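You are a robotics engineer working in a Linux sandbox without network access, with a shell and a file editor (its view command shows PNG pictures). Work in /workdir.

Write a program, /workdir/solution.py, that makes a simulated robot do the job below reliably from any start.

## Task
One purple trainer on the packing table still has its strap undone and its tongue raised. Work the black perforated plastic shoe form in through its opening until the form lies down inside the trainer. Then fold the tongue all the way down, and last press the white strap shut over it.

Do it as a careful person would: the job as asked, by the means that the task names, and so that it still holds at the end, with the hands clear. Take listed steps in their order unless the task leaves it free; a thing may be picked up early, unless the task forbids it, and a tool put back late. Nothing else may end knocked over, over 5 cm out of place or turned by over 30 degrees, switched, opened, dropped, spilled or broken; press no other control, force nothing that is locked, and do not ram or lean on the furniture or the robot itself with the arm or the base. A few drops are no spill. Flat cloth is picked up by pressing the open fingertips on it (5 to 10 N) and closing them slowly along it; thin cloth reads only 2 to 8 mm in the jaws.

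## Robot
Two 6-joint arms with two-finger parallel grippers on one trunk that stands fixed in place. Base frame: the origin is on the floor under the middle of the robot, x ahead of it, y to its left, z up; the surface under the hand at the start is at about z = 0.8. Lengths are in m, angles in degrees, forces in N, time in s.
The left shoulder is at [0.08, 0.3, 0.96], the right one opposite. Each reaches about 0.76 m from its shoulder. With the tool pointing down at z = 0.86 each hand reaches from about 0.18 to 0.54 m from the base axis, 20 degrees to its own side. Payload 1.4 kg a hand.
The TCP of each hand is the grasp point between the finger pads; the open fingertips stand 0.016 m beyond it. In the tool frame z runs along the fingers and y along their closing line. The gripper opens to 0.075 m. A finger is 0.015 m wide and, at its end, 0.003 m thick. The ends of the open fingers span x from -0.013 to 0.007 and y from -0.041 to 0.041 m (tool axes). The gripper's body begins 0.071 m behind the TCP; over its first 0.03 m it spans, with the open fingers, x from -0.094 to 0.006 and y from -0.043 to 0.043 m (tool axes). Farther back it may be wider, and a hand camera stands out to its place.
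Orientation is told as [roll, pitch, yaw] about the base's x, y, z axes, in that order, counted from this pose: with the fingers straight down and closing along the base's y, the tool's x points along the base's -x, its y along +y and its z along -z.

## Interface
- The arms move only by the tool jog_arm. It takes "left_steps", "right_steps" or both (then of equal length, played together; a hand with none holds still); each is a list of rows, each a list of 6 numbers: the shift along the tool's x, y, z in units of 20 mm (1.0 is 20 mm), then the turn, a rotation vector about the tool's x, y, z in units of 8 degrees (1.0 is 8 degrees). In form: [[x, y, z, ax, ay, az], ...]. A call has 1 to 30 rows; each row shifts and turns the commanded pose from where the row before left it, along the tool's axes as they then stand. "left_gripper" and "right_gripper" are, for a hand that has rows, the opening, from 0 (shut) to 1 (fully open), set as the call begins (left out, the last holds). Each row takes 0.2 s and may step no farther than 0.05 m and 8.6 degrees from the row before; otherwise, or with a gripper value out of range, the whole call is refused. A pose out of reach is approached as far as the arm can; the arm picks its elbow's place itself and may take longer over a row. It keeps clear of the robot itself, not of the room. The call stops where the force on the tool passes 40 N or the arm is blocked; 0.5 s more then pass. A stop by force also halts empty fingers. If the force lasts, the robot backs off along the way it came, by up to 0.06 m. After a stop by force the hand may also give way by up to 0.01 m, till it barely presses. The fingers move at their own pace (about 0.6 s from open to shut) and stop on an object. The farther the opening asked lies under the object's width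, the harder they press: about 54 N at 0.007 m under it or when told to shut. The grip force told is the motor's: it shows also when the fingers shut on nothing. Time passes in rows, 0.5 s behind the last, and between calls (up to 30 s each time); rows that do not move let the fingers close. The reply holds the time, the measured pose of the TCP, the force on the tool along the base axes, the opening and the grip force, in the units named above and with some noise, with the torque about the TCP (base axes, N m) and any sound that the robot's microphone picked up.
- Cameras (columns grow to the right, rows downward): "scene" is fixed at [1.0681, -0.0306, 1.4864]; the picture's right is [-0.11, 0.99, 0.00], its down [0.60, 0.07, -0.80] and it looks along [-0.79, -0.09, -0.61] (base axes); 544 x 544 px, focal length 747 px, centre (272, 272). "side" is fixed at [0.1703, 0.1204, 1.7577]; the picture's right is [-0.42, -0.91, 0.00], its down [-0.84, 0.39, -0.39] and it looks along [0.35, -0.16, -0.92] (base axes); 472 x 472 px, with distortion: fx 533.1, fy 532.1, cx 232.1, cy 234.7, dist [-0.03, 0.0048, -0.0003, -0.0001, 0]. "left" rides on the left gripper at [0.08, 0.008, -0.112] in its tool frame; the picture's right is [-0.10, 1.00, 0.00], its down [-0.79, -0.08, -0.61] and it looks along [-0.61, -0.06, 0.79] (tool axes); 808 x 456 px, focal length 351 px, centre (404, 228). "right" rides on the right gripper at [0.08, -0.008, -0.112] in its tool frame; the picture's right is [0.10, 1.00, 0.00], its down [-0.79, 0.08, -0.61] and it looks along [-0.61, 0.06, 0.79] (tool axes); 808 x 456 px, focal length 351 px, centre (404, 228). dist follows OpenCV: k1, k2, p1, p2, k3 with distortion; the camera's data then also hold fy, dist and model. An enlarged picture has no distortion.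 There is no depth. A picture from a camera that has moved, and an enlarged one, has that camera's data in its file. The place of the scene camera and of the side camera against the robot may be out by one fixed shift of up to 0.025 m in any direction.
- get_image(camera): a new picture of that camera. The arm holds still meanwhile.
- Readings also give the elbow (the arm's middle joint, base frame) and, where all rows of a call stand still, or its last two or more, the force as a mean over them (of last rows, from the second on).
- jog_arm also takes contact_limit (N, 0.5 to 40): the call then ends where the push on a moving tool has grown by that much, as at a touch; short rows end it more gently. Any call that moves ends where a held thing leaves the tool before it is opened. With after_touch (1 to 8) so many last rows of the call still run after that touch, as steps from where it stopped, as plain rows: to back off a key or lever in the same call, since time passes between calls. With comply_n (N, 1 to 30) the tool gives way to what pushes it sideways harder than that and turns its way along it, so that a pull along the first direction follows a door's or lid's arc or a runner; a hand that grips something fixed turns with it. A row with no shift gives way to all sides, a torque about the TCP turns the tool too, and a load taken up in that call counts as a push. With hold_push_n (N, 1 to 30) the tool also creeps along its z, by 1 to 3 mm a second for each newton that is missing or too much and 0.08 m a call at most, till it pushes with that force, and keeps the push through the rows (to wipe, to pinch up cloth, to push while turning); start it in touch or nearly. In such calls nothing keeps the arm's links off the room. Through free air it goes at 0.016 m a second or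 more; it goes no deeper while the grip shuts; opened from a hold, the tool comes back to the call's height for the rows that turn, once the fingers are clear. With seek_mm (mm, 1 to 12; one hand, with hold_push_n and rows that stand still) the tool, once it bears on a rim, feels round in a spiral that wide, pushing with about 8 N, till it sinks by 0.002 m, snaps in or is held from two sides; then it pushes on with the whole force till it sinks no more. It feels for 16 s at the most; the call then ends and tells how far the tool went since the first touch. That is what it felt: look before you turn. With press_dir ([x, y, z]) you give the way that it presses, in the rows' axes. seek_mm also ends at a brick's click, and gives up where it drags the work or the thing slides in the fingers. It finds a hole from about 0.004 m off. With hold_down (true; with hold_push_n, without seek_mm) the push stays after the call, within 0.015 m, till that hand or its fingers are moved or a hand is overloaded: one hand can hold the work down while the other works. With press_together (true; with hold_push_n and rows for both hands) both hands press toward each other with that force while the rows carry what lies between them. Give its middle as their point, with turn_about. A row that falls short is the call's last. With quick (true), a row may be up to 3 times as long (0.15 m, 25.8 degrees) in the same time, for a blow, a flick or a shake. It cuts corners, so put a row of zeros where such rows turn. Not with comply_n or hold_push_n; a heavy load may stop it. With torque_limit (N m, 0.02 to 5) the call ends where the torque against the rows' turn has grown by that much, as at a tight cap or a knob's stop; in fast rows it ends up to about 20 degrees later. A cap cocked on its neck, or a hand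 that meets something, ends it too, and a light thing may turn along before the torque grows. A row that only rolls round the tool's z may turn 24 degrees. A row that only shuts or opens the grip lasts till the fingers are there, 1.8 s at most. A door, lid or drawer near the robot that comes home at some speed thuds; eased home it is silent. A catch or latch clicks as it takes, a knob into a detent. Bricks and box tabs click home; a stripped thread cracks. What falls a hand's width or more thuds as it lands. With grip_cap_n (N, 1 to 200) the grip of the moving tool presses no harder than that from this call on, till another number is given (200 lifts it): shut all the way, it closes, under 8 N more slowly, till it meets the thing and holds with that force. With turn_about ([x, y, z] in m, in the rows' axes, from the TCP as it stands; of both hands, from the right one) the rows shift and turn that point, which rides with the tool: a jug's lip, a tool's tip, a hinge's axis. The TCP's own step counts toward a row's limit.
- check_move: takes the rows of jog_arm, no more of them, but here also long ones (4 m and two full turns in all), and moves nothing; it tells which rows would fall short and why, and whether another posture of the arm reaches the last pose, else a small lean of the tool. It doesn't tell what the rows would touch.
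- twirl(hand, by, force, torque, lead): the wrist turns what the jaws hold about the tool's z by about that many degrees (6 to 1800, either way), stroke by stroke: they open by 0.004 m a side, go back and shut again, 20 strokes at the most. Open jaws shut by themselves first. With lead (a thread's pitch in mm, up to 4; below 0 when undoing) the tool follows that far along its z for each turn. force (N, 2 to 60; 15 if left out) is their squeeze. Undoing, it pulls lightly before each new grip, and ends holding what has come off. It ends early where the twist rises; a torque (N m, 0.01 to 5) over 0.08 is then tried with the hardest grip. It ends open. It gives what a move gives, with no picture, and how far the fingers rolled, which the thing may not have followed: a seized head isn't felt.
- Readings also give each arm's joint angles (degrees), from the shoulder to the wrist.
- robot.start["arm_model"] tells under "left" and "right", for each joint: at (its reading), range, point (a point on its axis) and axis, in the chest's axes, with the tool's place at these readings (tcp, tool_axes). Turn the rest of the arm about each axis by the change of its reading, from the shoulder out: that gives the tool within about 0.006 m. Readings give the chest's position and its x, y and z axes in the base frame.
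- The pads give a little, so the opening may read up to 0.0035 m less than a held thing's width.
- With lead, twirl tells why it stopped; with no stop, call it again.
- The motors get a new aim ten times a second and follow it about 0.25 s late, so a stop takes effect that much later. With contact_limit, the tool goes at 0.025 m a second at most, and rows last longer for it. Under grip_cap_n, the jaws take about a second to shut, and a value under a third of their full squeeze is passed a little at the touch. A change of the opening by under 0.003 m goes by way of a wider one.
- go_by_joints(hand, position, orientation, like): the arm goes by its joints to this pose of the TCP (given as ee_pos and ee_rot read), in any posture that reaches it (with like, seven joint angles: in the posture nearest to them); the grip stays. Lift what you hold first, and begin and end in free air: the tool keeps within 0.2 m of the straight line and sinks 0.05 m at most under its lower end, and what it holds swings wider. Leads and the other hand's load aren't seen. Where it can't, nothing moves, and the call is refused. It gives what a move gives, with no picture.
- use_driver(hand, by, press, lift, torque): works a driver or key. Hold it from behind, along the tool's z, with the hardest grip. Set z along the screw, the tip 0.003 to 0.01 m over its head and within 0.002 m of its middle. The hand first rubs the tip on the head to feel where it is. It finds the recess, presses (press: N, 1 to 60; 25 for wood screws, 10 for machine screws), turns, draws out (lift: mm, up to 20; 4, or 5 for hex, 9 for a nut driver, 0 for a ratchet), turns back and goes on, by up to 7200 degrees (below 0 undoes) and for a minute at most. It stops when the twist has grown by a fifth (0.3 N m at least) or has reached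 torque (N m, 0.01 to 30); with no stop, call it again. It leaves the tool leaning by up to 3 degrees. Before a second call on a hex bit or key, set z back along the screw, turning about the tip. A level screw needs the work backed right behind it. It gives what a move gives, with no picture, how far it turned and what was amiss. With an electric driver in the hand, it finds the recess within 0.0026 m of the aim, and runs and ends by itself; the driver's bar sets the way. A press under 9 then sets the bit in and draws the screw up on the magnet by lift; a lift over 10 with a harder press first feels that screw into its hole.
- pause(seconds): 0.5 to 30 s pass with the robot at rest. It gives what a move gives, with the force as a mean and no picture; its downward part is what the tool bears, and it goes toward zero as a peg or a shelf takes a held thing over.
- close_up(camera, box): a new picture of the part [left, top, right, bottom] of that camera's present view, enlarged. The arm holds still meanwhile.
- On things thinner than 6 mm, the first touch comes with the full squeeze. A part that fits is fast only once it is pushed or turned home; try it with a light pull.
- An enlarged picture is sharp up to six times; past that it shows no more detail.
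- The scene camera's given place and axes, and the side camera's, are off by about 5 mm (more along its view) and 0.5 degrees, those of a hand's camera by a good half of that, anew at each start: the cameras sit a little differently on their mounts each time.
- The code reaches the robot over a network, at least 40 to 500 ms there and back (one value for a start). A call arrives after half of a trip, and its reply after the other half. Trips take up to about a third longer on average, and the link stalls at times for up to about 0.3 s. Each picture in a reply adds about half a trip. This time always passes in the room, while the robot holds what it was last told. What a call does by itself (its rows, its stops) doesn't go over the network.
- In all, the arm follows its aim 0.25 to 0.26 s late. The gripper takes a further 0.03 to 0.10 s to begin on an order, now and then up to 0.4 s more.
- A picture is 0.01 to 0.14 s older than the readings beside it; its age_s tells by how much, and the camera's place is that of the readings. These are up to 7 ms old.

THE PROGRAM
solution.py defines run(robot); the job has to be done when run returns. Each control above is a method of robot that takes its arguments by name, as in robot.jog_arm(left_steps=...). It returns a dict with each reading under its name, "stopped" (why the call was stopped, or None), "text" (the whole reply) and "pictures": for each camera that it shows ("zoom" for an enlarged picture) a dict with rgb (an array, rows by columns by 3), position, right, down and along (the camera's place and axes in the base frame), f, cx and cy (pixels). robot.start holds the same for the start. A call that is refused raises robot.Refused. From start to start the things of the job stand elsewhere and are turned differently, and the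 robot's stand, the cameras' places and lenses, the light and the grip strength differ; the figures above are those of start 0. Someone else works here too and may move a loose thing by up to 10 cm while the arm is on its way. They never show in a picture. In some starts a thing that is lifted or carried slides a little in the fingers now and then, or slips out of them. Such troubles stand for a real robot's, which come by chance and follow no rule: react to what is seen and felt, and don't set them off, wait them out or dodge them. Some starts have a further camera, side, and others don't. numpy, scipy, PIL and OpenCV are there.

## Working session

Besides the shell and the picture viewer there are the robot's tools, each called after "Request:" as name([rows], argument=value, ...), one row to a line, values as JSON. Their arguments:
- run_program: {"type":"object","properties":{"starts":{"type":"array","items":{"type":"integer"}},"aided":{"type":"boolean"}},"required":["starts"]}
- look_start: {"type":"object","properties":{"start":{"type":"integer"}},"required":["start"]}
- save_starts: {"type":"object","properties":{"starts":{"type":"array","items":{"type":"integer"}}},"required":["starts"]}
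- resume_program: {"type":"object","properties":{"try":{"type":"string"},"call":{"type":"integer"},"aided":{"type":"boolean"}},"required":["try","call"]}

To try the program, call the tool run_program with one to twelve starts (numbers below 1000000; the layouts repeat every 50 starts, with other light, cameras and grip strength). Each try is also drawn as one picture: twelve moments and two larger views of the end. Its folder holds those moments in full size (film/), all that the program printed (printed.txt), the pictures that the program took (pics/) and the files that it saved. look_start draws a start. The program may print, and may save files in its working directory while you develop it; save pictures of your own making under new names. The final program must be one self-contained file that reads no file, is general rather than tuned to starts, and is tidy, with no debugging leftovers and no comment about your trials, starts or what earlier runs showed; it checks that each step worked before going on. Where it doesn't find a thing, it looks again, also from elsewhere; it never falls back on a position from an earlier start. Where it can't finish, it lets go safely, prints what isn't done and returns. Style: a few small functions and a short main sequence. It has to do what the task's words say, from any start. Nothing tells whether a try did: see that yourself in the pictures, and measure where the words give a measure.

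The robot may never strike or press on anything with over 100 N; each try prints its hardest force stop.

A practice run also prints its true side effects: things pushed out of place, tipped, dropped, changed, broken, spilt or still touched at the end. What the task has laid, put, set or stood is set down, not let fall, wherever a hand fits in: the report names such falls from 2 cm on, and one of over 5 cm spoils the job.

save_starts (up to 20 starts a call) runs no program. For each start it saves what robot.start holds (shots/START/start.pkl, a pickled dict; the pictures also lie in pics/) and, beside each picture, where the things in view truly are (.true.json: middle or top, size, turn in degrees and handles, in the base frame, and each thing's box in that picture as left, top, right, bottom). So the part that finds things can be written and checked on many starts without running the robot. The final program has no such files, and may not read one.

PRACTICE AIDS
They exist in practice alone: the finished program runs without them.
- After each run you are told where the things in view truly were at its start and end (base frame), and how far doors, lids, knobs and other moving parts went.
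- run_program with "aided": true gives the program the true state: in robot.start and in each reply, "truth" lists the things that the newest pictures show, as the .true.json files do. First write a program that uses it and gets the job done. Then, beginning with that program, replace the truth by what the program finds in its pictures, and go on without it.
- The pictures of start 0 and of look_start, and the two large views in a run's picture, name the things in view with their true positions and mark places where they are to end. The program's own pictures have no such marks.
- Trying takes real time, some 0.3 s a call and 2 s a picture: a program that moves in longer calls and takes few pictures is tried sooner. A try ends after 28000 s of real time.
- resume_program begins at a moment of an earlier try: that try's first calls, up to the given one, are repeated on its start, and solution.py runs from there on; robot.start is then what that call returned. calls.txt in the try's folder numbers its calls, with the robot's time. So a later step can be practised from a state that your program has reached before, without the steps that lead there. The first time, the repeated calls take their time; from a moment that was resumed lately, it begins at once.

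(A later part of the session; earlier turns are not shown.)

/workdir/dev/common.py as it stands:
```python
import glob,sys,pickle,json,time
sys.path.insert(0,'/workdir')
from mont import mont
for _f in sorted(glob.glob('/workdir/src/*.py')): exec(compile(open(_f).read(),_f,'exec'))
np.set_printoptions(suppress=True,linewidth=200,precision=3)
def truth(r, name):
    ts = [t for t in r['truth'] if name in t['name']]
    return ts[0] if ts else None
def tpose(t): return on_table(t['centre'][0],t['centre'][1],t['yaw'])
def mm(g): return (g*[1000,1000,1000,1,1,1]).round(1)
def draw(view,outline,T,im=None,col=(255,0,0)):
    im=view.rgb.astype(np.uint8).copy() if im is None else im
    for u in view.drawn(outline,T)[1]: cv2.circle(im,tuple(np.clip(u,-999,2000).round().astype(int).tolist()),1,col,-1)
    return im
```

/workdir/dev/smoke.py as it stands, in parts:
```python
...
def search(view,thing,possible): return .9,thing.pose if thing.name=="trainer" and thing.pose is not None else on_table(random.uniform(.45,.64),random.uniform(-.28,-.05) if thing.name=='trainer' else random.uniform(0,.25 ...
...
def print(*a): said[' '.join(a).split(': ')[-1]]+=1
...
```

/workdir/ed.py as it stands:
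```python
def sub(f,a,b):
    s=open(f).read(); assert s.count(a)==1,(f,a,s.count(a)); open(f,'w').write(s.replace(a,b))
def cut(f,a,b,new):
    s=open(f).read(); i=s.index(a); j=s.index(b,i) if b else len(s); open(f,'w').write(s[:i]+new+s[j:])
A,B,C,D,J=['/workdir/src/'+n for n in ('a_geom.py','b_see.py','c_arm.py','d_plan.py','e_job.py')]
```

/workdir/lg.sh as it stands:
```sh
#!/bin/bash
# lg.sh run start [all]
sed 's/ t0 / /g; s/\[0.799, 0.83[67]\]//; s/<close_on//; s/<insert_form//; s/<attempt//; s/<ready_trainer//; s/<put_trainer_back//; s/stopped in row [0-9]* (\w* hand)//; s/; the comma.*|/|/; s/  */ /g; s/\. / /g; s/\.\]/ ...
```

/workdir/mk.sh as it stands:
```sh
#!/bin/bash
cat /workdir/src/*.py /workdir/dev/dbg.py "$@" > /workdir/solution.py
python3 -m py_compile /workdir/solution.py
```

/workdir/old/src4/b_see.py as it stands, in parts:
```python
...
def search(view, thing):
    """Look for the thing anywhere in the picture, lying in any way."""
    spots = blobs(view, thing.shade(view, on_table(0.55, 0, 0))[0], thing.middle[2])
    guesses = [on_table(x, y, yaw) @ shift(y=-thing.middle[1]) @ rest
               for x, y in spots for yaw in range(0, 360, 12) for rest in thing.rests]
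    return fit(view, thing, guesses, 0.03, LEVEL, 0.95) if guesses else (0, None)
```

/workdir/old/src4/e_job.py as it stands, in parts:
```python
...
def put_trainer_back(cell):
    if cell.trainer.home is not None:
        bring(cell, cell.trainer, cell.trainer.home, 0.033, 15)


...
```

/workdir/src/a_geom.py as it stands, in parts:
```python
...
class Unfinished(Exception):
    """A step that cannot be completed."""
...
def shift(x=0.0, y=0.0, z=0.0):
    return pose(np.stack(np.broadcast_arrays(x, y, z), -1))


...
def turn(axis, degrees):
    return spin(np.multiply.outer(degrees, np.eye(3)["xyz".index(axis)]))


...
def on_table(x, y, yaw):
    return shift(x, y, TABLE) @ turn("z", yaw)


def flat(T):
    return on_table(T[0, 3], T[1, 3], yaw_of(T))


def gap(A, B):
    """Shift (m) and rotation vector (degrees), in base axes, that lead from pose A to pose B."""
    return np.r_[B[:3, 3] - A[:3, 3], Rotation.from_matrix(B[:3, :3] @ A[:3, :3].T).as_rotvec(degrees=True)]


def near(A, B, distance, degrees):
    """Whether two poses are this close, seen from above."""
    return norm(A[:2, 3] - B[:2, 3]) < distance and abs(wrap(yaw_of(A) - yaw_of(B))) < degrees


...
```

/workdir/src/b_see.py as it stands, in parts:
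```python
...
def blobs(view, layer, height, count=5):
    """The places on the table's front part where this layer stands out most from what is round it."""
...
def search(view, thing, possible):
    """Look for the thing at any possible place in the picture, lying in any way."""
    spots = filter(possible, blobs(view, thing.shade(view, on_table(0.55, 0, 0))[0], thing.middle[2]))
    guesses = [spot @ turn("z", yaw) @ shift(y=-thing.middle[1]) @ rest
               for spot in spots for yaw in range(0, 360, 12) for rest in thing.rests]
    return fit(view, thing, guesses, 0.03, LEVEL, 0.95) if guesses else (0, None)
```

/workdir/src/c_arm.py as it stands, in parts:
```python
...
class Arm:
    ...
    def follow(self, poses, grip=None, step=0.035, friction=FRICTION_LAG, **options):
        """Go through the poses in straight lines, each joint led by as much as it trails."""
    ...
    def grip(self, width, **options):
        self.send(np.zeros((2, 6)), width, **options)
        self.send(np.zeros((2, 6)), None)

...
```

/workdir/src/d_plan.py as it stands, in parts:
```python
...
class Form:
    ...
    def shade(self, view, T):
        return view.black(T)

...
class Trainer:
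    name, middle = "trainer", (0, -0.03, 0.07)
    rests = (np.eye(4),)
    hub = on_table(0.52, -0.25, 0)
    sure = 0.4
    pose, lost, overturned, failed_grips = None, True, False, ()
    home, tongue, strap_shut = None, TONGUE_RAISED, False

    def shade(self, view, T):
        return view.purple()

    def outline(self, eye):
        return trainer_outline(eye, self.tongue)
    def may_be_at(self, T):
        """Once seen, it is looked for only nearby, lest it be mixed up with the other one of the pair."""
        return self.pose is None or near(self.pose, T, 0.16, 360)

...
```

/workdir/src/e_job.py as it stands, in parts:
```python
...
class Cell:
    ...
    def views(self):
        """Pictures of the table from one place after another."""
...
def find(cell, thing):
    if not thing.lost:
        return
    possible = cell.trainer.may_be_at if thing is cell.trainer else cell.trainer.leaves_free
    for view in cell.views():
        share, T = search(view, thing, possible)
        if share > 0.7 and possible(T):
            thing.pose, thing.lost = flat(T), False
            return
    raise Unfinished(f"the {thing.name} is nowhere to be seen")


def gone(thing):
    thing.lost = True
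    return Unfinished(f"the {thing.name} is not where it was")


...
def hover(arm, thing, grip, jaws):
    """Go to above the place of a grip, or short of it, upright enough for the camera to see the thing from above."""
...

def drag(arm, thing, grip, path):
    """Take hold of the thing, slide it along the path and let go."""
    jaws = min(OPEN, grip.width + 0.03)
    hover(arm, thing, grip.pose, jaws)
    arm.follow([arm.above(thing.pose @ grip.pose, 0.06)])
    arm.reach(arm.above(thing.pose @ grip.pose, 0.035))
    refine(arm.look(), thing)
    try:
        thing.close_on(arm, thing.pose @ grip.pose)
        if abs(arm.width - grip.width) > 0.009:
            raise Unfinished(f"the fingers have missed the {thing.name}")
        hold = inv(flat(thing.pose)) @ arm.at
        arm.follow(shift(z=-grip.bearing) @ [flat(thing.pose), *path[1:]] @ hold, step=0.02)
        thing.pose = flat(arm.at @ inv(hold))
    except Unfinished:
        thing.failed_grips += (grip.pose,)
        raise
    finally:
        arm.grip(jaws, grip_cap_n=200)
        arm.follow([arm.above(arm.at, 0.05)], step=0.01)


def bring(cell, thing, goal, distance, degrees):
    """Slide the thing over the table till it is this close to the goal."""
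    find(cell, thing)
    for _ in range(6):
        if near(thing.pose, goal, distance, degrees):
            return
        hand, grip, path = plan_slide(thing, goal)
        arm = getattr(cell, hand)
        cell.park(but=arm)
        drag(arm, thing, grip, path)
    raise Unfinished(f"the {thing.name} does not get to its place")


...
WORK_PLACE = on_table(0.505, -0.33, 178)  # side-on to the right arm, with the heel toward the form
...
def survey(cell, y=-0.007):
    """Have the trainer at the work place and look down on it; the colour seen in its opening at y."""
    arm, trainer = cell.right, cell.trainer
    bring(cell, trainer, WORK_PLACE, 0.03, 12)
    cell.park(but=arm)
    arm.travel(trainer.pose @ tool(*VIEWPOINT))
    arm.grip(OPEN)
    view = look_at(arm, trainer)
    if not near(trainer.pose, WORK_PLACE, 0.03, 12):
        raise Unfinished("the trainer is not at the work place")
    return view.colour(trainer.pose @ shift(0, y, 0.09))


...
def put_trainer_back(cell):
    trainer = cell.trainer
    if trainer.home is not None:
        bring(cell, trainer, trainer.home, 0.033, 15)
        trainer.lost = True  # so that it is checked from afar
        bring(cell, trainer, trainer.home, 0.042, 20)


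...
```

```bash
cd /workdir && cat > e_.py <<'EOF'
from ed import *
sub(B,'''    spots = filter(possible, blobs(view, thing.shade(view, on_table(0.55, 0, 0))[0], thing.middle[2]))
    guesses = [spot @ turn("z", yaw) @ shift(y=-thing.middle[1]) @ rest
               for spot in spots for yaw in range(0, 360, 12) for rest in thing.rests]
''','''    spots = blobs(view, thing.shade(view, on_table(0.55, 0, 0))[0], thing.middle[2])
    guesses = [*filter(possible, (spot @ turn("z", yaw) @ shift(y=-thing.middle[1]) @ rest
                                  for spot in spots for yaw in range(0, 360, 12) for rest in thing.rests))]
''')
sub(D,'''        """Once seen, it is looked for only nearby, lest it be mixed up with the other one of the pair."""
        return self.pose is None or near(self.pose, T, 0.16, 360)''','''        """Once seen, it is looked for only nearby: it has a twin, and with the tongue down its two ends look alike."""
        return self.pose is None or near(self.pose, T, 0.16, 360 if self.tongue else 70)''')
sub(D,'sure = 0.4','sure = 0.52')
cut(J,'    for view in cell.views():','def gone','''    best, found = thing.sure, None
    for view in cell.views():
        share, T = search(view, thing, possible)
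        if share > best and possible(T):
            best, found = share, T
        if best > 0.7:
            break
    if found is None:
        raise Unfinished(f"the {thing.name} is nowhere to be seen")
    thing.pose, thing.lost = flat(found), False


''')
sub(J,'''        arm.follow(shift(z=-grip.bearing) @ [flat(thing.pose), *path[1:]] @ hold, step=0.02)
''','''        way = shift(z=-grip.bearing) @ [flat(thing.pose), *path[1:]] @ hold
        if arm.follow(way, step=0.02) and not near(arm.at, arm.aim, 0.006, 360):
            arm.follow([shift(*gap(arm.at, arm.aim)[:2]) @ way[-1]])  # the thing holds the soft arm back
''')
sub(J,'def bring(cell, thing, goal, distance, degrees):','def bring(cell, thing, goal, distance, degrees, confirm=False):')
sub(J,'''        drag(arm, thing, grip, path)
''','''        drag(arm, thing, grip, path)
        if confirm and near(thing.pose, goal, distance, degrees):
            hover(arm, thing, grip.pose, None)
''')
sub(J,'''    trainer = cell.trainer
    if trainer.home is not None:
        bring(cell, trainer, trainer.home, 0.033, 15)
        trainer.lost = True  # so that it is checked from afar
        bring(cell, trainer, trainer.home, 0.042, 20)
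''','''    if cell.trainer.home is not None:
        bring(cell, cell.trainer, cell.trainer.home, 0.033, 17, confirm=True)
''')
sub(J,'''    bring(cell, trainer, WORK_PLACE, 0.03, 12)''','''    bring(cell, trainer, WORK_PLACE, 0.047, 16)''')
sub(J,'''near(trainer.pose, WORK_PLACE, 0.03, 12)''','''near(trainer.pose, WORK_PLACE, 0.047, 16)''')
EOF
python3 e_.py; python3 dev/smoke.py 3 && ./mk.sh dev/hook.py; for d in runs/06[01]_start* runs/059*; do s=${d##*start}; r=${d#runs/}; r=${r%_*}; ./lg.sh $r $s | grep -B8 -m1 'pick_form' | grep "see form" | head -1 | tr -d '\n' | sed 's/see form//'; ./lg.sh $r $s | grep -m1 'pick_form' | cut -d'|' -f2; done
```

```text
{'the shoe form does not lie in the trainer': 2, 'the strap is not shut': 1, 'the fingers have missed the trainer': 2, 'the arm was stopped on its way': 3, 'the trainer is not where it was': 4, 'the shoe form is not where it was': 4, 'the shoe form has slipped out of the fingers': 1, 'the shoe form had to be turned over': 2, 'insert_form, fold_tongue, press_strap': 1, 'the tongue is not down': 1}
  1.00 [4 -5.6 -2.5 -0.1 0.1 -0.2] shoe [.511 -.32] -175 form [-26 -223 18] y36 tg 74.3
  .98 [-5.3 8.4 5.9 0.3 0.2 -1.2] shoe [.51 -.328] -179 form [-7 -239 18] y35 
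  .97 [9 -6.1 -4.7 -1.9 -1 3.1] shoe [.501 -.314] 169 form [30 -229 18] y42 
  1.00 [-7.7 5.4 14.5 -0.3 0 -0.9] shoe [.508 -.316] 170 form [31 -217 18] y46 
  1.00 [0.5 3.1 2.2 -0.1 -0.1 0.6] shoe [.514 -.33] -177 form [-8 -238 18] y38 
  .97 [-2.7 5.3 9 -0.1 -0.1 -3.2] shoe [.517 -.328] -174 form [-20 -235 18] y34 
  .93 [-7 9.6 -5.2 0.2 0 -0.7] shoe [.513 -.326] -175 form [-16 -237 18] y35 
  .97 [1.7 -4.9 -5.1 -1.5 -0.7 -0.7] shoe [.505 -.331] -179 form [-9 -239 18] y39 
  .91 [5.4 -0.3 3.1 0.1 0.3 1.4] shoe [.508 -.327] -178 form [-10 -254 18] y38 
  .98 [1 4 0.2 0.2 0.1 1.4] shoe [.505 -.325] 177 form [18 -242 21] y40 t1 [.802 .84]
  .98 [-5.1 18.3 3.5 0.1 -0 -0.2] shoe [.512 -.324] -175 form [-20 -245 18] y33 
  .94 [4.2 -6.9 3.5 -1.7 -1.1 2.2] shoe [.499 -.327] 173 form [15 -243 18] y48 
  .97 [2.8 -5.8 -5 -0.4 -0.1 0.4] shoe [.507 -.329] 177 form [5 -240 18] y39 
  .97 [3.2 -1.7 2.4 -1 -0.5 0.5] shoe [.513 -.332] -177 form [-6 -235 18] y37 
  .98 [-2.7 13 11.1 -0 0 -0.6] shoe [.51 -.325] -177 form [-16 -250 18] y34 tg 70.5
  1.00 [-1.9 6.1 4.8 0.2 0.2 -1.3] shoe [.517 -.323] -173 form [-27 -259 18] y27 
  .93 [-0 -3.3 -7.8 0.3 0.2 -1.8] shoe [.506 -.329] 179 form [-8 -252 18] y40 
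  .98 [-2.4 11.8 5.5 0.3 0.1 -1 ] shoe [.515 -.327] -173 form [-25 -238 18] y31 
```

```bash
cd /workdir && python3 - <<'EOF'
import glob,re,collections
d=collections.defaultdict(list)
for f in sorted(glob.glob('/workdir/runs/05[59]*/log.txt')+glob.glob('/workdir/runs/06*/log.txt')):
    ph='empty'; z=''
    for l in open(f):
        if 'see' in l: z='Z' if 'Ztr' in l else ''
        if 'carry_form' in l: ph='form'
        if l.startswith('tongue'): ph='tongue'
        if l.startswith('strap'): ph='strap'
        if l.startswith('rgb'):
            n=[float(x) for x in re.findall(r'-?[0-9.]+',l)]; d[ph+z].append((int(n[1]),n[3]))
for k,v in sorted(d.items()):
    g=sorted(a for a,b in v); t=sorted(b for a,b in v); print(k,len(v),'G',g[:3],g[-3:],'tint',t[:3],t[-3:])
EOF
```

```text
empty 24 G [64, 75, 76] [106, 107, 113] tint [0.19, 0.19, 0.19] [0.23, 0.24, 0.24]
emptyZ 1 G [108] [108] tint [0.19] [0.19]
form 43 G [32, 46, 47] [82, 86, 92] tint [-0.01, 0.0, -0.0] [0.11, 0.13, 0.16]
formZ 4 G [44, 44, 62] [44, 62, 76] tint [0.01, 0.02, 0.04] [0.02, 0.04, 0.05]
strap 22 G [221, 223, 238] [255, 255, 255] tint [-0.01, -0.01, -0.01] [-0.0, 0.0, -0.0]
strapZ 1 G [254] [254] tint [0.0] [0.0]
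tongue 42 G [119, 119, 120] [159, 161, 162] tint [0.2, 0.2, 0.21] [0.27, 0.27, 0.28]
tongueZ 4 G [108, 111, 126] [111, 126, 140] tint [0.27, 0.27, 0.27] [0.27, 0.27, 0.27]
```

```bash
cd /workdir && wc -l src/*.py && cat src/a_geom.py src/b_see.py
```

```text
  132 src/a_geom.py
  219 src/b_see.py
  140 src/c_arm.py
  127 src/d_plan.py
  319 src/e_job.py
  937 total
"""Put the shoe form into the open trainer, fold its tongue down and press its strap shut."""
from collections import namedtuple
from itertools import product

import cv2
import numpy as np
from numpy.linalg import inv, norm
from scipy.interpolate import CubicSpline, PchipInterpolator
from scipy.ndimage import gaussian_filter, gaussian_filter1d, maximum_filter
from scipy.spatial import ConvexHull
from scipy.spatial.transform import Rotation

TABLE = 0.8
SIDE = {"left": 1.0, "right": -1.0}


class Unfinished(Exception):
    """A step that cannot be completed."""


# ---------------------------------------------------------------- poses (4 x 4 matrices)

def pose(place=(0, 0, 0), axes=np.eye(3)):
    place, axes = np.asarray(place, float), np.asarray(axes)
    T = np.zeros(np.broadcast_shapes(place.shape[:-1], axes.shape[:-2]) + (4, 4))
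    T[..., :3, :3], T[..., :3, 3], T[..., 3, 3] = axes, place, 1
    return T


def shift(x=0.0, y=0.0, z=0.0):
    return pose(np.stack(np.broadcast_arrays(x, y, z), -1))


def spin(vector):
    vector = np.asarray(vector, float)
    axes = Rotation.from_rotvec(vector.reshape(-1, 3), degrees=True).as_matrix()
    return pose(axes=axes.reshape(vector.shape[:-1] + (3, 3)))


def turn(axis, degrees):
    return spin(np.multiply.outer(degrees, np.eye(3)["xyz".index(axis)]))


def apply(T, points):
    points = np.asarray(points, float)
    moved = np.atleast_2d(points) @ np.swapaxes(T[..., :3, :3], -1, -2) + T[..., None, :3, 3]
    return moved if points.ndim > 1 else moved[..., 0, :]


def unit(v):
    return v / (norm(v, axis=-1, keepdims=True) + 1e-12)


def wrap(degrees):
    return (degrees + 180) % 360 - 180


def yaw_of(T):
    return np.degrees(np.arctan2(-T[..., 0, 1], T[..., 1, 1]))


def on_table(x, y, yaw):
    return shift(x, y, TABLE) @ turn("z", yaw)


def flat(T):
    return on_table(T[0, 3], T[1, 3], yaw_of(T))


def gap(A, B):
    """Shift (m) and rotation vector (degrees), in base axes, that lead from pose A to pose B."""
    return np.r_[B[:3, 3] - A[:3, 3], Rotation.from_matrix(B[:3, :3] @ A[:3, :3].T).as_rotvec(degrees=True)]


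def near(A, B, distance, degrees):
    """Whether two poses are this close, seen from above."""
    return norm(A[:2, 3] - B[:2, 3]) < distance and abs(wrap(yaw_of(A) - yaw_of(B))) < degrees


def nudge(T, by):
    return pose(T[:3, 3] + by[:3], (spin(by[3:]) @ T)[:3, :3])


def stepped(poses, step, degrees):
    """The poses, with as many between them as keep each step within these limits."""
    line = [poses[0]]
    for A, B in zip(poses, poses[1:]):
        way = gap(A, B)
        count = int(max(norm(way[:3]) / step, norm(way[3:]) / degrees)) + 1
        line += [nudge(A, way * k / count) for k in range(1, count + 1)]
    return np.array(line)


# ---------------------------------------------------------------- the arm's kinematics

DOWN = np.diag([-1.0, 1.0, -1.0, 1.0])
UPPER_ARM, FOREARM, WRIST = 0.264, 0.2523, 0.074
STRETCH = UPPER_ARM + FOREARM - 0.008  # with a straighter elbow the arm neither follows nor feels well
WRIST_CENTRE = (-0.0441, 0.0, -0.1662)  # tool frame
JOINT_LOW = np.array([-120, -88, 0, -74.2, -88, -118])
JOINT_HIGH = np.array([120, 118, 161, 101.7, 88, 118])


def shoulder(hand):
    return np.array([0.06, 0.3 * SIDE[hand], 0.96])


def joints(hand, T, stretch=STRETCH):
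    """Base turn, shoulder, elbow bend, wrist bend, wrist swing and roll for tool poses, and their room to the limits."""
    w = apply(T, WRIST_CENTRE) - shoulder(hand)
    yaw = np.arctan2(w[..., 1], w[..., 0])
    c, s = np.cos(yaw)[..., None], np.sin(yaw)[..., None]
    outward, sideways = c * T[..., 0, :3] + s * T[..., 1, :3], c * T[..., 1, :3] - s * T[..., 0, :3]
    lean = np.arctan2(outward[..., 2], -T[..., 2, 2])
    r = np.hypot(w[..., 0], w[..., 1]) - 0.02 - WRIST * np.sin(lean)
    h = w[..., 2] + WRIST * np.cos(lean)
    bend = np.arccos(np.clip((r * r + h * h - UPPER_ARM ** 2 - FOREARM ** 2) / (2 * UPPER_ARM * FOREARM), -1, 1))
    raised = np.arctan2(r, h) - np.arctan2(FOREARM * np.sin(bend), UPPER_ARM + FOREARM * np.cos(bend))
    q = np.degrees(np.stack([yaw, raised, bend, np.pi - lean - raised - bend, np.arcsin(np.clip(sideways[..., 2], -1, 1)),
                             np.arctan2(-sideways[..., 0], sideways[..., 1])], -1))
    room = np.minimum(q - JOINT_LOW, JOINT_HIGH - q)
    room[..., 2] = np.minimum(1000 * (stretch - np.hypot(r, h)), JOINT_HIGH[2] - q[..., 2])
    return q, room.min(-1)


def tool_poses(hand, q):
    yaw, raised, bend, wrist, swing, roll = np.moveaxis(q, -1, 0)
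    return (pose(shoulder(hand)) @ turn("z", yaw) @ shift(x=0.02) @ turn("y", raised) @ shift(z=UPPER_ARM)
            @ turn("y", bend) @ shift(z=FOREARM) @ turn("y", wrist - 180) @ shift(z=-WRIST)
            @ turn("x", swing) @ turn("z", roll) @ DOWN @ inv(pose(WRIST_CENTRE)))


# ---------------------------------------------------------------- shapes (mm; x right, y to the toe, z up from the sole)

COLLAR = [(-27.2, -27.6, 84.9), (-26, -40.3, 80.2), (-24.5, -54, 75), (-21.2, -68.6, 79), (-18.4, -82.1, 85.2),
          (-14.1, -95.6, 91.6), (-7.2, -103.4, 96.7), (0, -105.8, 98.4)]
THROAT = [(27.7, -21.9, 84), (26.5, -8.3, 77.7), (23.1, 5.2, 71.9), (16.5, 18.2, 67.9), (8.1, 25.3, 66.5), (0, 27.5, 67)]
TONGUE = [(22.4, 25.1, 72.1), (25.6, 25.4, 89.9), (27.5, 27, 110.8), (23.6, 32.1, 124.9), (12.5, 42.1, 133), (0, 45.5, 135.3)]
OPEN_STRAP = [(x, y, z) for x, z in ((-55, 75), (-66, 100), (-72, 120), (-87, 145), (-80, 174)) for y in (-11, 17)]
HEEL = [(-7, -100, 99), (0, -102, 101), (7, -100, 99)]
TONGUE_HINGE, TONGUE_RAISED = (0, 0.030, 0.066), 75
FORM_SECTIONS = [(-53.5, 16.1, 36.2), (-35, 21.9, 33.5), (-18, 26.5, 31), (0, 27.5, 27), (18, 27.2, 23),  # y, half width, height
                 (33.3, 24, 19.3), (43.4, 19, 15.3), (50.5, 10.5, 10.4), (53.5, 3, 2)]


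def piping(half, count):
    """Points and tangents along a mirrored curve."""
    knots = np.r_[half, np.multiply(half, [-1, 1, 1])[-2::-1]] / 1000
    curve, at = CubicSpline(np.arange(len(knots)), knots), np.linspace(0, len(knots) - 1, count)
    return curve(at), curve(at, 1)


def form_shell():
    y, width, height = PchipInterpolator(np.arange(9), FORM_SECTIONS)(np.linspace(0, 8, 25)).T[..., None]
    arc = np.linspace(0, np.pi, 21)
    across = np.sign(np.cos(arc)) * abs(np.cos(arc)) ** np.interp(y, [-53, 0], [1, 0.5])
    return np.stack(np.broadcast_arrays(width * across, y, height * np.sin(arc) ** 1.55), -1).reshape(-1, 3) / 1000


PIPINGS = piping(COLLAR, 56), piping(THROAT, 28), piping(TONGUE, 32)
SHELL = form_shell()


def tongue_at(angle):
    return pose(TONGUE_HINGE) @ turn("x", TONGUE_RAISED - angle) @ inv(pose(TONGUE_HINGE))


def flatten(points, eye, centre):
    """The points as a camera at eye that looks at centre would see them."""
    along = unit(centre - eye)
    return ((points - eye) @ np.linalg.svd(along[None])[2][1:].T / ((points - eye) @ along)[:, None]).astype(np.float32)


def trainer_outline(eye, tongue=TONGUE_RAISED):
    """The edges of the trainer's piping as seen from eye: points, outward directions, and how tint and light fall there."""
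    (collar, collar_way), (throat, throat_way), (flap, flap_way) = PIPINGS
    folded = tongue_at(tongue)
    flap, flap_way = apply(folded, flap), flap_way @ folded[:3, :3].T
    line = np.r_[collar, collar, throat, flap]
    part = np.repeat(np.arange(4), [len(collar), len(collar), len(throat), len(flap)])
    out = unit(np.cross(np.r_[collar_way, collar_way, throat_way, flap_way], eye - line))
    out[part == 3] *= np.sign(((flap - flap.mean(0)) * out[part == 3]).sum(1))[:, None]
    padding = np.interp(line[:, 1], [-0.106, -0.1, -0.056, -0.034], [6, 4.7, 4.6, 2.5]) - 2.2 * out[:, 2]
    points = line + np.choose(part, [3.9, -padding, -2.2, 1.5])[:, None] / 1000 * out
    seen = flatten(points, eye, flap.mean(0))
    cover = cv2.convexHull(np.r_[seen[part == 3], flatten(np.array([TONGUE_HINGE]), eye, flap.mean(0))])
    behind = norm(points - eye, axis=1) > norm(flap - eye, axis=1).min()
    clear = (part == 3) | ~behind | [cv2.pointPolygonTest(cover, spot.tolist(), False) < 0 for spot in seen]
    clear |= apply(inv(folded), eye)[1] < 0.025
    return points[clear], out[clear], np.array([(0.8, 0.6), (0.2, -0.8), (0.2, -0.8), (0.8, 0.6)])[part[clear]]


def form_outline(eye, count=72):
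    """The form's silhouette as seen from eye: points, and directions away from it."""
    seen = flatten(SHELL, eye, SHELL.mean(0))
    corners = cv2.convexHull(seen, returnPoints=False)[:, 0]
    corners = np.r_[corners, corners[0]]
    length = np.r_[0, np.cumsum(norm(np.diff(seen[corners], axis=0), axis=1))]
    at = np.linspace(0, length[-1], count, endpoint=False)
    line = np.stack([np.interp(at, length, c) for c in SHELL[corners].T], -1)
    out = unit(np.cross(np.diff(SHELL[corners], axis=0)[np.searchsorted(length, at, "right") - 1], eye - line))
    return line, out * np.sign(((line - SHELL.mean(0)) * out).sum(1))[:, None], np.ones((count, 1))


# ---------------------------------------------------------------- seeing

LEVEL = np.array([0.01, 0.01, 0.002, 0.5, 0.5, 8])
LOOSE = np.array([0.01, 0.01, 0.01, 3, 3, 5])
IN_HAND = np.array([0.004, 0.004, 0.004, 8, 8, 8])


class View:
    """One picture with its camera's data."""

    def __init__(self, picture):
        self.rgb = picture["rgb"].astype(np.float32)
        self.camera = pose(picture["position"], np.c_[picture["right"], picture["down"], picture["along"]])
        self.f, self.centre = picture["f"], np.array([picture["cx"], picture["cy"]]) - 0.5
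        self.hidden = np.zeros(self.rgb.shape[:2], np.uint8)

    def pixels(self, T, points):
        seen = apply(inv(self.camera) @ T, points)
        return self.f * seen[..., :2] / np.maximum(seen[..., 2:], 0.005) + self.centre

    def eye(self, T):
        return apply(inv(T), self.camera[:3, 3])

    def scale(self, T):
        """Pixels to the metre at T."""
        return self.f / max(apply(inv(self.camera), T[:3, 3])[2], 0.05)

    def box(self, T, radius):
        """The part of the picture round T: left, top, right, bottom."""
        corners = self.pixels(T, (0, 0, 0)) + radius * self.scale(T) * np.array([[-1], [1]])
        return np.clip(corners, 0, self.hidden.shape[::-1]).astype(int).ravel().tolist()

    def hide(self, T, points, margin=7):
        hull = cv2.convexHull(self.pixels(T, points).round().astype(np.int32))
        cv2.fillPoly(self.hidden, [hull], 1)
        cv2.polylines(self.hidden, [hull], True, 1, 2 * margin)

    def purple(self):
        """Purple tint and lightness."""
        smooth = cv2.GaussianBlur(self.rgb, (0, 0), 0.8)
        tint = np.clip(np.log(smooth + 12) @ np.float32([0.5, -1, 0.5]), 0.02, 0.22) / 0.2
        return np.where(self.hidden, np.nan, [tint, 2 * np.log(smooth[..., 1] + 60)])

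    def colour(self, T):
        """Whether the picture is purple, white or black round the place T."""
        spots = self.pixels(T, [*product((-0.003, 0, 0.003), (-0.005, 0, 0.005), [0])])
        tint, light = np.median(sample(self.purple(), spots[None]), (1, 2))
        return "purple" if tint > 0.85 else "white" if light > 10.3 else "black"

    def black(self, T):
        """Darkness, with light spots of the size of the form's holes at T filled in."""
        size = int(0.008 * self.scale(T)) | 1
        light = cv2.GaussianBlur(self.rgb.max(2), (0, 0), 0.7)
        light = cv2.morphologyEx(light, cv2.MORPH_OPEN, cv2.getStructuringElement(cv2.MORPH_ELLIPSE, (size, size)))
        return np.where(self.hidden, np.nan, [-2 * np.log(light + 60)])

    def drawn(self, outline, T):
        points, out, falls = outline(self.eye(T))
        at = self.pixels(T, points)
        return points, at, unit(self.pixels(T, points + 1e-4 * out) - at), falls.T


def sample(shade, spots):
    return np.array([cv2.remap(layer, spots.astype(np.float32), None, cv2.INTER_LINEAR, borderValue=np.nan) for layer in shade])


def slide(view, shade, outline, T, reach):
    """Slide the outline over the picture by up to reach (m); the best score, and the pose that goes with it."""
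    points, at, out, falls = view.drawn(outline, T)
    step = max(1.0, 0.002 * view.scale(T))
    count = int(reach * view.scale(T) / step)
    offsets = step * np.mgrid[-count:count + 1, -count:count + 1].T.reshape(-1, 1, 2)
    inside, outside = (sample(shade, at + side * step * out + offsets) for side in (-1.2, 1.2))
    scores = np.nan_to_num(np.minimum(np.maximum(falls[:, None] * (inside - outside), 0).sum(0) / 0.6, 1), nan=0.2).mean(1)
    middle = apply(T, points.mean(0))
    spot = view.pixels(T, points.mean(0)) + offsets[scores.argmax(), 0]
    ray = view.camera[:3, :3] @ np.r_[(spot - view.centre) / view.f, 1]
    found = view.camera[:3, 3] + ray * (middle[2] - view.camera[2, 3]) / min(ray[2], -0.1)
    return scores.max(), pose(found - middle) @ T


def edges(shade, at, out, falls, reach):
    """Offset (px) and strength of the steepest fall in shade near each outline point; NaN where it is hidden."""
    steps = np.arange(-reach - 3, reach + 3.1, 0.5)
    profile = sample(shade, at[:, None] + steps[:, None] * out[:, None])
    fall = np.nan_to_num(np.maximum(-8 * falls[..., None] * gaussian_filter1d(profile, 2.0, order=1), 0).sum(0))
    best = (fall * np.exp(-0.5 * (steps / reach) ** 2))[:, 1:-1].argmax(1) + 1
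    a, b, c = (fall[np.arange(len(at)), best + k] for k in (-1, 0, 1))
    offset = steps[best] + 0.5 * np.clip(0.5 * (a - c) / (a - 2 * b + c - 1e-9), -1, 1)
    return offset, b + 0 * profile[0, :, len(steps) // 2]


def snap(view, shade, outline, T, spread, least):
    """Pull the outline onto the picture's edges; the share of it that lies on an edge, and the pose.

    spread tells how far the pose may differ from T: x, y, z in m, then turns about them in degrees.
    least is the part of the outline that has to be in view for a full share.
    """
    prior, probes = T, np.diag([1e-4] * 3 + [1e-2] * 3)
    for width in (0.005, 0.004, 0.003, 0.003, 0.002, 0.002, 0.0015, 0.0015):
        reach = max(2.0, width * view.scale(T))
        points, at, out, falls = view.drawn(outline, T)
        offset, strength = edges(shade, at, out, falls, reach)
        trust = np.clip((np.nan_to_num(strength) - 0.1) / 0.4, 0, 1)
        slopes = np.stack([((view.pixels(nudge(T, p), points) - at) * out).sum(1) / p.sum() for p in probes], 1) * spread
        change = np.zeros(6)
        for _ in range(4):
            weight = trust / (1 + ((offset - slopes @ change) / (0.3 * reach)) ** 2) / max(2, 0.0015 * view.scale(T)) ** 2
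            change = np.linalg.solve(slopes.T * weight @ slopes + np.eye(6), slopes.T * weight @ offset + gap(T, prior) / spread)
        T = nudge(T, change * spread)
    hits = (abs(offset - slopes @ change) < 0.6 * reach) & (trust > 0.1)
    return hits.sum() / max(np.isfinite(strength).sum(), least * len(at)), T


def blobs(view, layer, height, count=5):
    """The places on the table's front part where this layer stands out most from what is round it."""
    x, y = np.mgrid[0.33:0.76:0.005, -0.48:0.4:0.005]
    top = sample([layer], view.pixels(np.eye(4), np.stack([x, y, 0 * x + TABLE + height], -1)))[0]
    seen = np.isfinite(top) * 1.0
    narrow, wide = (gaussian_filter(np.nan_to_num(top), s) / (gaussian_filter(seen, s) + 1e-9) for s in (3.5, 9))
    peaks = (narrow - wide) * seen
    peaks *= peaks == maximum_filter(peaks, 21)
    return [on_table(x.flat[k], y.flat[k], 0) for k in np.argsort(-peaks, None)[:count] if peaks.flat[k] > 0.03]


def likeliest(fits):
    """The best of these shares with their poses; in doubt, a thing is the right way up."""
    return max(fits, key=lambda found: found[0] + 0.025 * found[1][2, 2])


def fit(view, thing, guesses, reach, spread, least=0.4):
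    """The thing's best pose near one of the guesses, and the share of its outline that the picture bears out."""
    shade = thing.shade(view, guesses[0])
    for reach, keep in ((reach, 9), (0.008, 4)):
        scored = sorted((slide(view, shade, thing.outline, T, reach) for T in guesses), key=lambda found: -found[0])
        guesses = [T for _, T in scored[:keep]]
    return likeliest(snap(view, shade, thing.outline, T, spread, least) for T in guesses)


def search(view, thing, possible):
    """Look for the thing at any possible place in the picture, lying in any way."""
    spots = blobs(view, thing.shade(view, on_table(0.55, 0, 0))[0], thing.middle[2])
    guesses = [*filter(possible, (spot @ turn("z", yaw) @ shift(y=-thing.middle[1]) @ rest
                                  for spot in spots for yaw in range(0, 360, 12) for rest in thing.rests))]
    return fit(view, thing, guesses, 0.03, LEVEL, 0.95) if guesses else (0, None)
```

```bash
cd /workdir && cat src/c_arm.py src/d_plan.py
```

```text
# ---------------------------------------------------------------- moving

FINGER = np.array([(-9, 0, 16), (6, 0, 16), (6, 3, 16), (-9, 3, 16), (6, 8, -12), (6, 0, -58), (6, 25, -52),
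                   (-94, 0, -48), (-94, 25, -52)]) / 1000  # tool frame, y counted from the pad
RAIL, BODY, CAMERA = (np.array([*product(*box)]) / 1000 for box in (
    ((-94, 6), (-63, 63), (-58, -100)), ((-94, 6), (-45, 45), (-100, -180)), ((6, 100), (-24, 24), (-100, -135))))
HAND = [np.concatenate([(FINGER + [0, 0.021, 0]) * [1, side, 1] for side in (-1, 1)]), RAIL, BODY, CAMERA]
FINGERTIPS = (-0.002, 0, 0.016)
CLEAR = TABLE + 0.2
FRICTION_LAG = np.array([0.2, 0.62, 0.33, 0.28, 0.25, 0.24])  # degrees by which each joint trails its command
GRAVITY_LAG = np.array([0, -0.15, 0, 0, 0, 0])
OPEN = 0.075


class Arm:
    """One arm: at is the pose that it reads, aim the pose last asked of it and sent the command that went with that."""

    def __init__(self, robot, hand):
        self.robot, self.hand = robot, hand
        self.read(robot.start)
        self.aim = self.sent = self.at
        self.camera = inv(self.at) @ View(robot.start["pictures"][hand]).camera

    def read(self, reply):
        axes = Rotation.from_euler("xyz", reply[self.hand + "_ee_rot"], degrees=True).as_matrix()
        self.at = pose(reply[self.hand + "_ee_pos"], axes) @ DOWN
        self.width = reply[self.hand + "_gripper_width"]
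        self.force = np.array(reply[self.hand + "_contact_force"])
        self.reply = reply

    def send(self, rows, grip, **options):
        """Play the rows; False if the arm was stopped on the way."""
        if grip is not None:
            options[self.hand + "_gripper"] = float(np.clip(grip / OPEN, 0, 1))
        for first in range(0, len(rows), 30):
            self.read(self.robot.jog_arm(**{self.hand + "_steps": rows[first:first + 30].tolist()}, **options))
            if self.reply["stopped"]:
                self.aim = self.sent = self.at
                return False
        return True

    def posture(self, T):
        """The joint angles for T, with the fingers leaning outward by as little as the reach demands."""
        across = unit(np.cross(T[:3, 3] - shoulder(self.hand), (0, 0, 1)))
        q, room = joints(self.hand, pose(T[:3, 3], (spin(np.outer(np.arange(50), across)) @ T)[:, :3, :3]))
        if room.max() < 0:
            raise Unfinished("a place is out of the arm's reach")
        return q[np.argmax(room >= min(2, room.max()))]

    def follow(self, poses, grip=None, step=0.035, friction=FRICTION_LAG, **options):
        """Go through the poses in straight lines, each joint led by as much as it trails."""
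        q = [joints(self.hand, self.at)[0]] + [self.posture(T) for T in stepped([self.at, *poses], step, 6.5)[1:]]
        heading, line = np.zeros(6), [self.sent]
        for before, after in zip(q, q[1:]):
            heading = np.clip(heading + (after - before) / 0.12, -1, 1)
            line.append(tool_poses(self.hand, np.clip(after + heading * friction + GRAVITY_LAG, JOINT_LOW, JOINT_HIGH)))
        self.aim, self.sent = tool_poses(self.hand, q[-1]), line[-1]
        line = stepped(line, 0.049, 8.5)
        return self.send(np.array([gap(np.eye(4), T) for T in inv(line[:-1]) @ line[1:]]) / ([0.02] * 3 + [8] * 3), grip, **options)

    def reach(self, T, grip=None, step=0.035):
        """Go straight to T, and correct by the friction that the joints have shown."""
        if self.follow([T], grip, step) and self.miss() > 0.0015:
            lag = abs(joints(self.hand, self.sent)[0] - joints(self.hand, self.at)[0] - GRAVITY_LAG)
            self.follow([T], friction=np.clip(lag, 0.6 * FRICTION_LAG, 2 * FRICTION_LAG))

    def travel(self, T, grip=None, pace=6):
        """Go up, across above everything on the table, and down to T."""
        here, there = joints(self.hand, self.at)[0], self.posture(T)
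        q = np.linspace(here, there, int(norm(there - here) / 15) + 2)
        for _ in range(4):
            q[:, 1] -= 110 * np.maximum(CLEAR - apply(tool_poses(self.hand, q), np.concatenate(HAND))[..., 2].min(1), 0)
        q = np.r_[[here], q, [there]]
        length = np.r_[0, np.cumsum(norm(np.diff(q, axis=0) * [2, 2, 2, 1, 1, 1], axis=1))]
        at = np.linspace(0, length[-1], int(length[-1] / pace) + 2)[1:]
        if not self.follow(tool_poses(self.hand, np.stack([np.interp(at, length, c) for c in q.T], -1)), grip):
            raise Unfinished("the arm was stopped on its way")
        if self.miss() > 0.015:
            self.restate()

    def miss(self):
        return norm(gap(self.at, self.aim)[:3])

    def restate(self):
        """Rows are relative, so one that fell short shifts all later ones; giving the pose outright undoes that."""
        angles = Rotation.from_matrix((self.aim @ DOWN)[:3, :3]).as_euler("xyz", degrees=True)
        self.read(self.robot.go_by_joints(hand=self.hand, position=self.aim[:3, 3].tolist(), orientation=angles.tolist(),
                                          like=list(self.reply[self.hand + "_joint angles"])))
        self.sent = self.aim

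    def above(self, T, height):
        """T, lifted by about this height by the shoulder alone."""
        return tool_poses(self.hand, self.posture(T) - [0, 115 * height, 0, 0, 0, 0])

    def grip(self, width, **options):
        self.send(np.zeros((2, 6)), width, **options)
        self.send(np.zeros((2, 6)), None)

    def pinch(self):
        """Shut the fingers gently, then firmly."""
        for force in (5, 200):
            self.grip(0, grip_cap_n=force)

    def tips(self, T):
        """Where the fingertips are in the frame T (mm)."""
        return 1000 * apply(inv(T) @ self.at, FINGERTIPS)

    def look(self, box=None):
        """The picture of the hand's camera, or an enlarged part of it, with the hand itself masked."""
        reply = self.robot.close_up(camera=self.hand, box=box) if box else self.robot.get_image(camera=self.hand)
        view = View(reply["pictures"]["zoom" if box else self.hand])
        self.at = view.camera @ inv(self.camera)
        for side in (-1, 1):
            view.hide(self.at, (FINGER + [0, self.width / 2, 0]) * [1, side, 1])
        view.hide(self.at, RAIL)
        return view

    def park(self, outward=40):
        """Fold back, high up, with the camera looking out over the table."""
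        T = tool_poses(self.hand, np.array([outward * SIDE[self.hand], -18, 95, 78, 0, 0]))
        if norm(gap(self.at, T)[:3]) > 0.03:
            self.travel(T)


def tool(x, y, z, lean=0, about=180, tilt=0):
    """A tool pose in a thing's frame, with the fingertips at x, y, z (mm) and closing across the thing.

    The fingers lean away from the hand's camera, which is at the thing's back (about 0) or front (180); tilt is sideways.
    """
    return (shift(x / 1000, y / 1000, z / 1000) @ turn("z", about) @ turn("y", tilt) @ turn("x", lean)
            @ turn("z", 90) @ DOWN @ inv(pose(FINGERTIPS)))


def clearance(T, points):
    """How far the hand at T stays from the points."""
    local = apply(inv(T), points)
    faces = [ConvexHull(part).equations for part in HAND]
    return np.min([(local @ face[:, :3].T + face[:, 3]).max(-1).min(-1) for face in faces], 0)


# ---------------------------------------------------------------- the two things

# The tool's pose in the thing's frame, the thing's width there, how bad the grip is, and how far below it the hand aims.
Grip = namedtuple("Grip", "pose width cost bearing", defaults=[0])


class Form:
    name, middle = "shoe form", (0, 0, 0.015)
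    rests = np.eye(4), shift(z=0.009) @ turn("x", -11) @ turn("y", 180) @ shift(z=-0.018)  # upright, on its back
    hub = on_table(0.51, 0.05, 0)
    sure = 0.65  # so much of its outline has to show
    pose, lost, overturned, failed_grips = None, True, False, ()
    lifted = False

    def shade(self, view, T):
        return view.black(T)

    def outline(self, eye):
        return form_outline(eye)

    def grips(self):
        """Grips across the widest part, with the lower fingertip on the table; for more reach, both fingertips on the ridge."""
        across = [Grip(tool(0, 3, 0.13 * abs(lean) + 0.62 * abs(tilt), lean, about, tilt), 0.0515,
                       (lean / 30) ** 2 + (tilt / 5) ** 2, 0.005)
                  for lean in range(-20, 41, 10) for about in (0, 180) for tilt in range(-10, 11, 5)]
        return across + [Grip(tool(0, 0, 27, lean, 90 * side, 12 * side), 0.04, 9 + (lean / 40) ** 2, 0.028)
                         for lean in range(0, 51, 10) for side in (-1, 1)]

    def close_on(self, arm, T):
        """The sides slope, so only a light grip with the fingertips right down holds."""
        arm.follow([arm.above(T, 0.018), T, shift(z=-0.014) @ T], step=0.005)
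        arm.follow([shift(z=arm.at[2, 3] - T[2, 3] - 0.001) @ T])
        arm.grip(0.04, grip_cap_n=4)


class Trainer:
    name, middle = "trainer", (0, -0.03, 0.07)
    rests = (np.eye(4),)
    hub = on_table(0.52, -0.25, 0)
    sure = 0.52
    pose, lost, overturned, failed_grips = None, True, False, ()
    home, tongue, strap_shut = None, TONGUE_RAISED, False

    def shade(self, view, T):
        return view.purple()

    def outline(self, eye):
        return trainer_outline(eye, self.tongue)

    def may_be_at(self, T):
        """Once seen, it is looked for only nearby: it has a twin, and with the tongue down its two ends look alike."""
        return self.pose is None or near(self.pose, T, 0.16, 360 if self.tongue else 70)

    def leaves_free(self, T):
        return (abs(apply(inv(self.pose), T[:3, 3])[:2]) > (0.05, 0.125)).any()

    def collar_pinches(self):
        """Pinches along either side of the collar, which may splay outward, that keep clear of tongue, strap and heel."""
        lean, about, splay, side, y = np.mgrid[0:56:5, 0:181:180, -10:36:5, -1:2:2, -80:-31:8].reshape(5, -1)
        rim_x, rim_y, rim_z = np.transpose(COLLAR[::-1])
        poses = tool(side * (2 - np.interp(y, rim_y, rim_x)), y, np.interp(y, rim_y, rim_z) - 12,
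                     lean, about + side * y / 7, (splay - 12) * np.where(about, -side, side))
        others = np.array(HEEL if self.strap_shut else HEEL + OPEN_STRAP) / 1000
        free = clearance(poses, np.r_[apply(tongue_at(self.tongue), PIPINGS[2][0]), others])
        stiff = (y < -60) | self.strap_shut  # where the collar does not give, a splayed pinch tips the trainer
        usable = (free > 0.002) & (splay <= np.where(stiff, 15, 35))
        costs = np.square([(lean - 20) / 20, (splay - 4 + 5 * stiff) / 10, (y + 52) / 25, 0.008 / np.maximum(free, 0.001)]).sum(0)
        return [Grip(T, 0.011, cost) for T, cost in zip(poses[usable], costs[usable])]

    def grips(self):
        """Pinches on the collar; for more reach also on the raised tongue, or grips across the collar of the shut trainer."""
        grips = self.collar_pinches()
        if self.tongue == TONGUE_RAISED:
            grips += [Grip(tool(0, 42, 121, lean, 90 * side, 22 * side), 0.011, 7 + (lean / 25) ** 2)
                      for lean in range(-30, 41, 10) for side in (-1, 1)]
        if self.strap_shut:
            grips += [Grip(tool(0, -48, 62, lean, 180, tilt), 0.063, 1 + ((lean - 25) / 20) ** 2 + (tilt / 5) ** 2)
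                      for lean in range(20, 51, 5) for tilt in range(-10, 11, 5)]
        return grips

    def close_on(self, arm, T):
        arm.follow([shift(z=0.025) @ T, shift(z=-0.003) @ T], step=0.006)
        if arm.at[2, 3] > T[2, 3] + 0.012:
            raise Unfinished("a finger came down on the trainer")
        arm.grip(0, grip_cap_n=15)
        if self.home is None:
            self.home = flat(self.pose)


def share_out(fits, cost):
    """Divide a path among grips, given where each fits: the total cost, the first grip and the step where it lets go."""
    total, onward, end = 0, np.full(len(cost), np.inf), np.zeros(len(cost), int)
    for step in range(fits.shape[1] - 1, 0, -1):
        total = min(total, 4 * (fits.shape[1] - 1 - step) ** 3)
        end[total < onward] = step
        onward = np.where(fits[:, step] & fits[:, step - 1], np.minimum(onward, total) + cost / 30, np.inf)
        total = (onward + cost).min() + 3
    first = (onward + cost).argmin()
    return total, first, end[first]


def slide_paths(thing, goal):
    """The straight way to the goal, or the ways that turn the thing left and right at its hub, where there is room."""
    start = flat(thing.pose)
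    shorter = wrap(yaw_of(goal) - yaw_of(start))
    turnings = [on_table(*thing.hub[:2, 3], yaw_of(start) + np.linspace(0, angle, 4))
                for angle in (shorter, shorter - np.copysign(360, shorter))]
    return [stepped([start, *turning, goal], 0.015, 6) for turning in (turnings if abs(shorter) > 30 else [[]])]


def plan_slide(thing, goal):
    """The hand, grip and path for the first leg of the thing's way to the goal."""
    grips, plans = thing.grips(), []
    poses, _, costs, _ = map(np.array, zip(*grips))
    for failed in thing.failed_grips:
        costs += 4 * (norm((poses - failed) * [2, 2, 2, 40], axis=(1, 2)) < 1)
    for path, extra in product(slide_paths(thing, goal), (0, 0.012, 0.024, 0.036)):  # for extra reach the fingers lean outward
        room = np.concatenate([joints(hand, path @ poses[:, None], STRETCH + extra)[1] for hand in SIDE])
        total, first, end = share_out(room > 8, np.tile(costs, 2))
        hand, grip = divmod(first, len(grips))
        plans.append((total + len(path) / 20 + 700 * extra, list(SIDE)[hand], grips[grip], path[:end + 1]))
    total, *plan = min(plans, key=lambda plan: plan[0])
    if not np.isfinite(total):
        raise Unfinished(f"the {thing.name} is out of reach")
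    return plan
```

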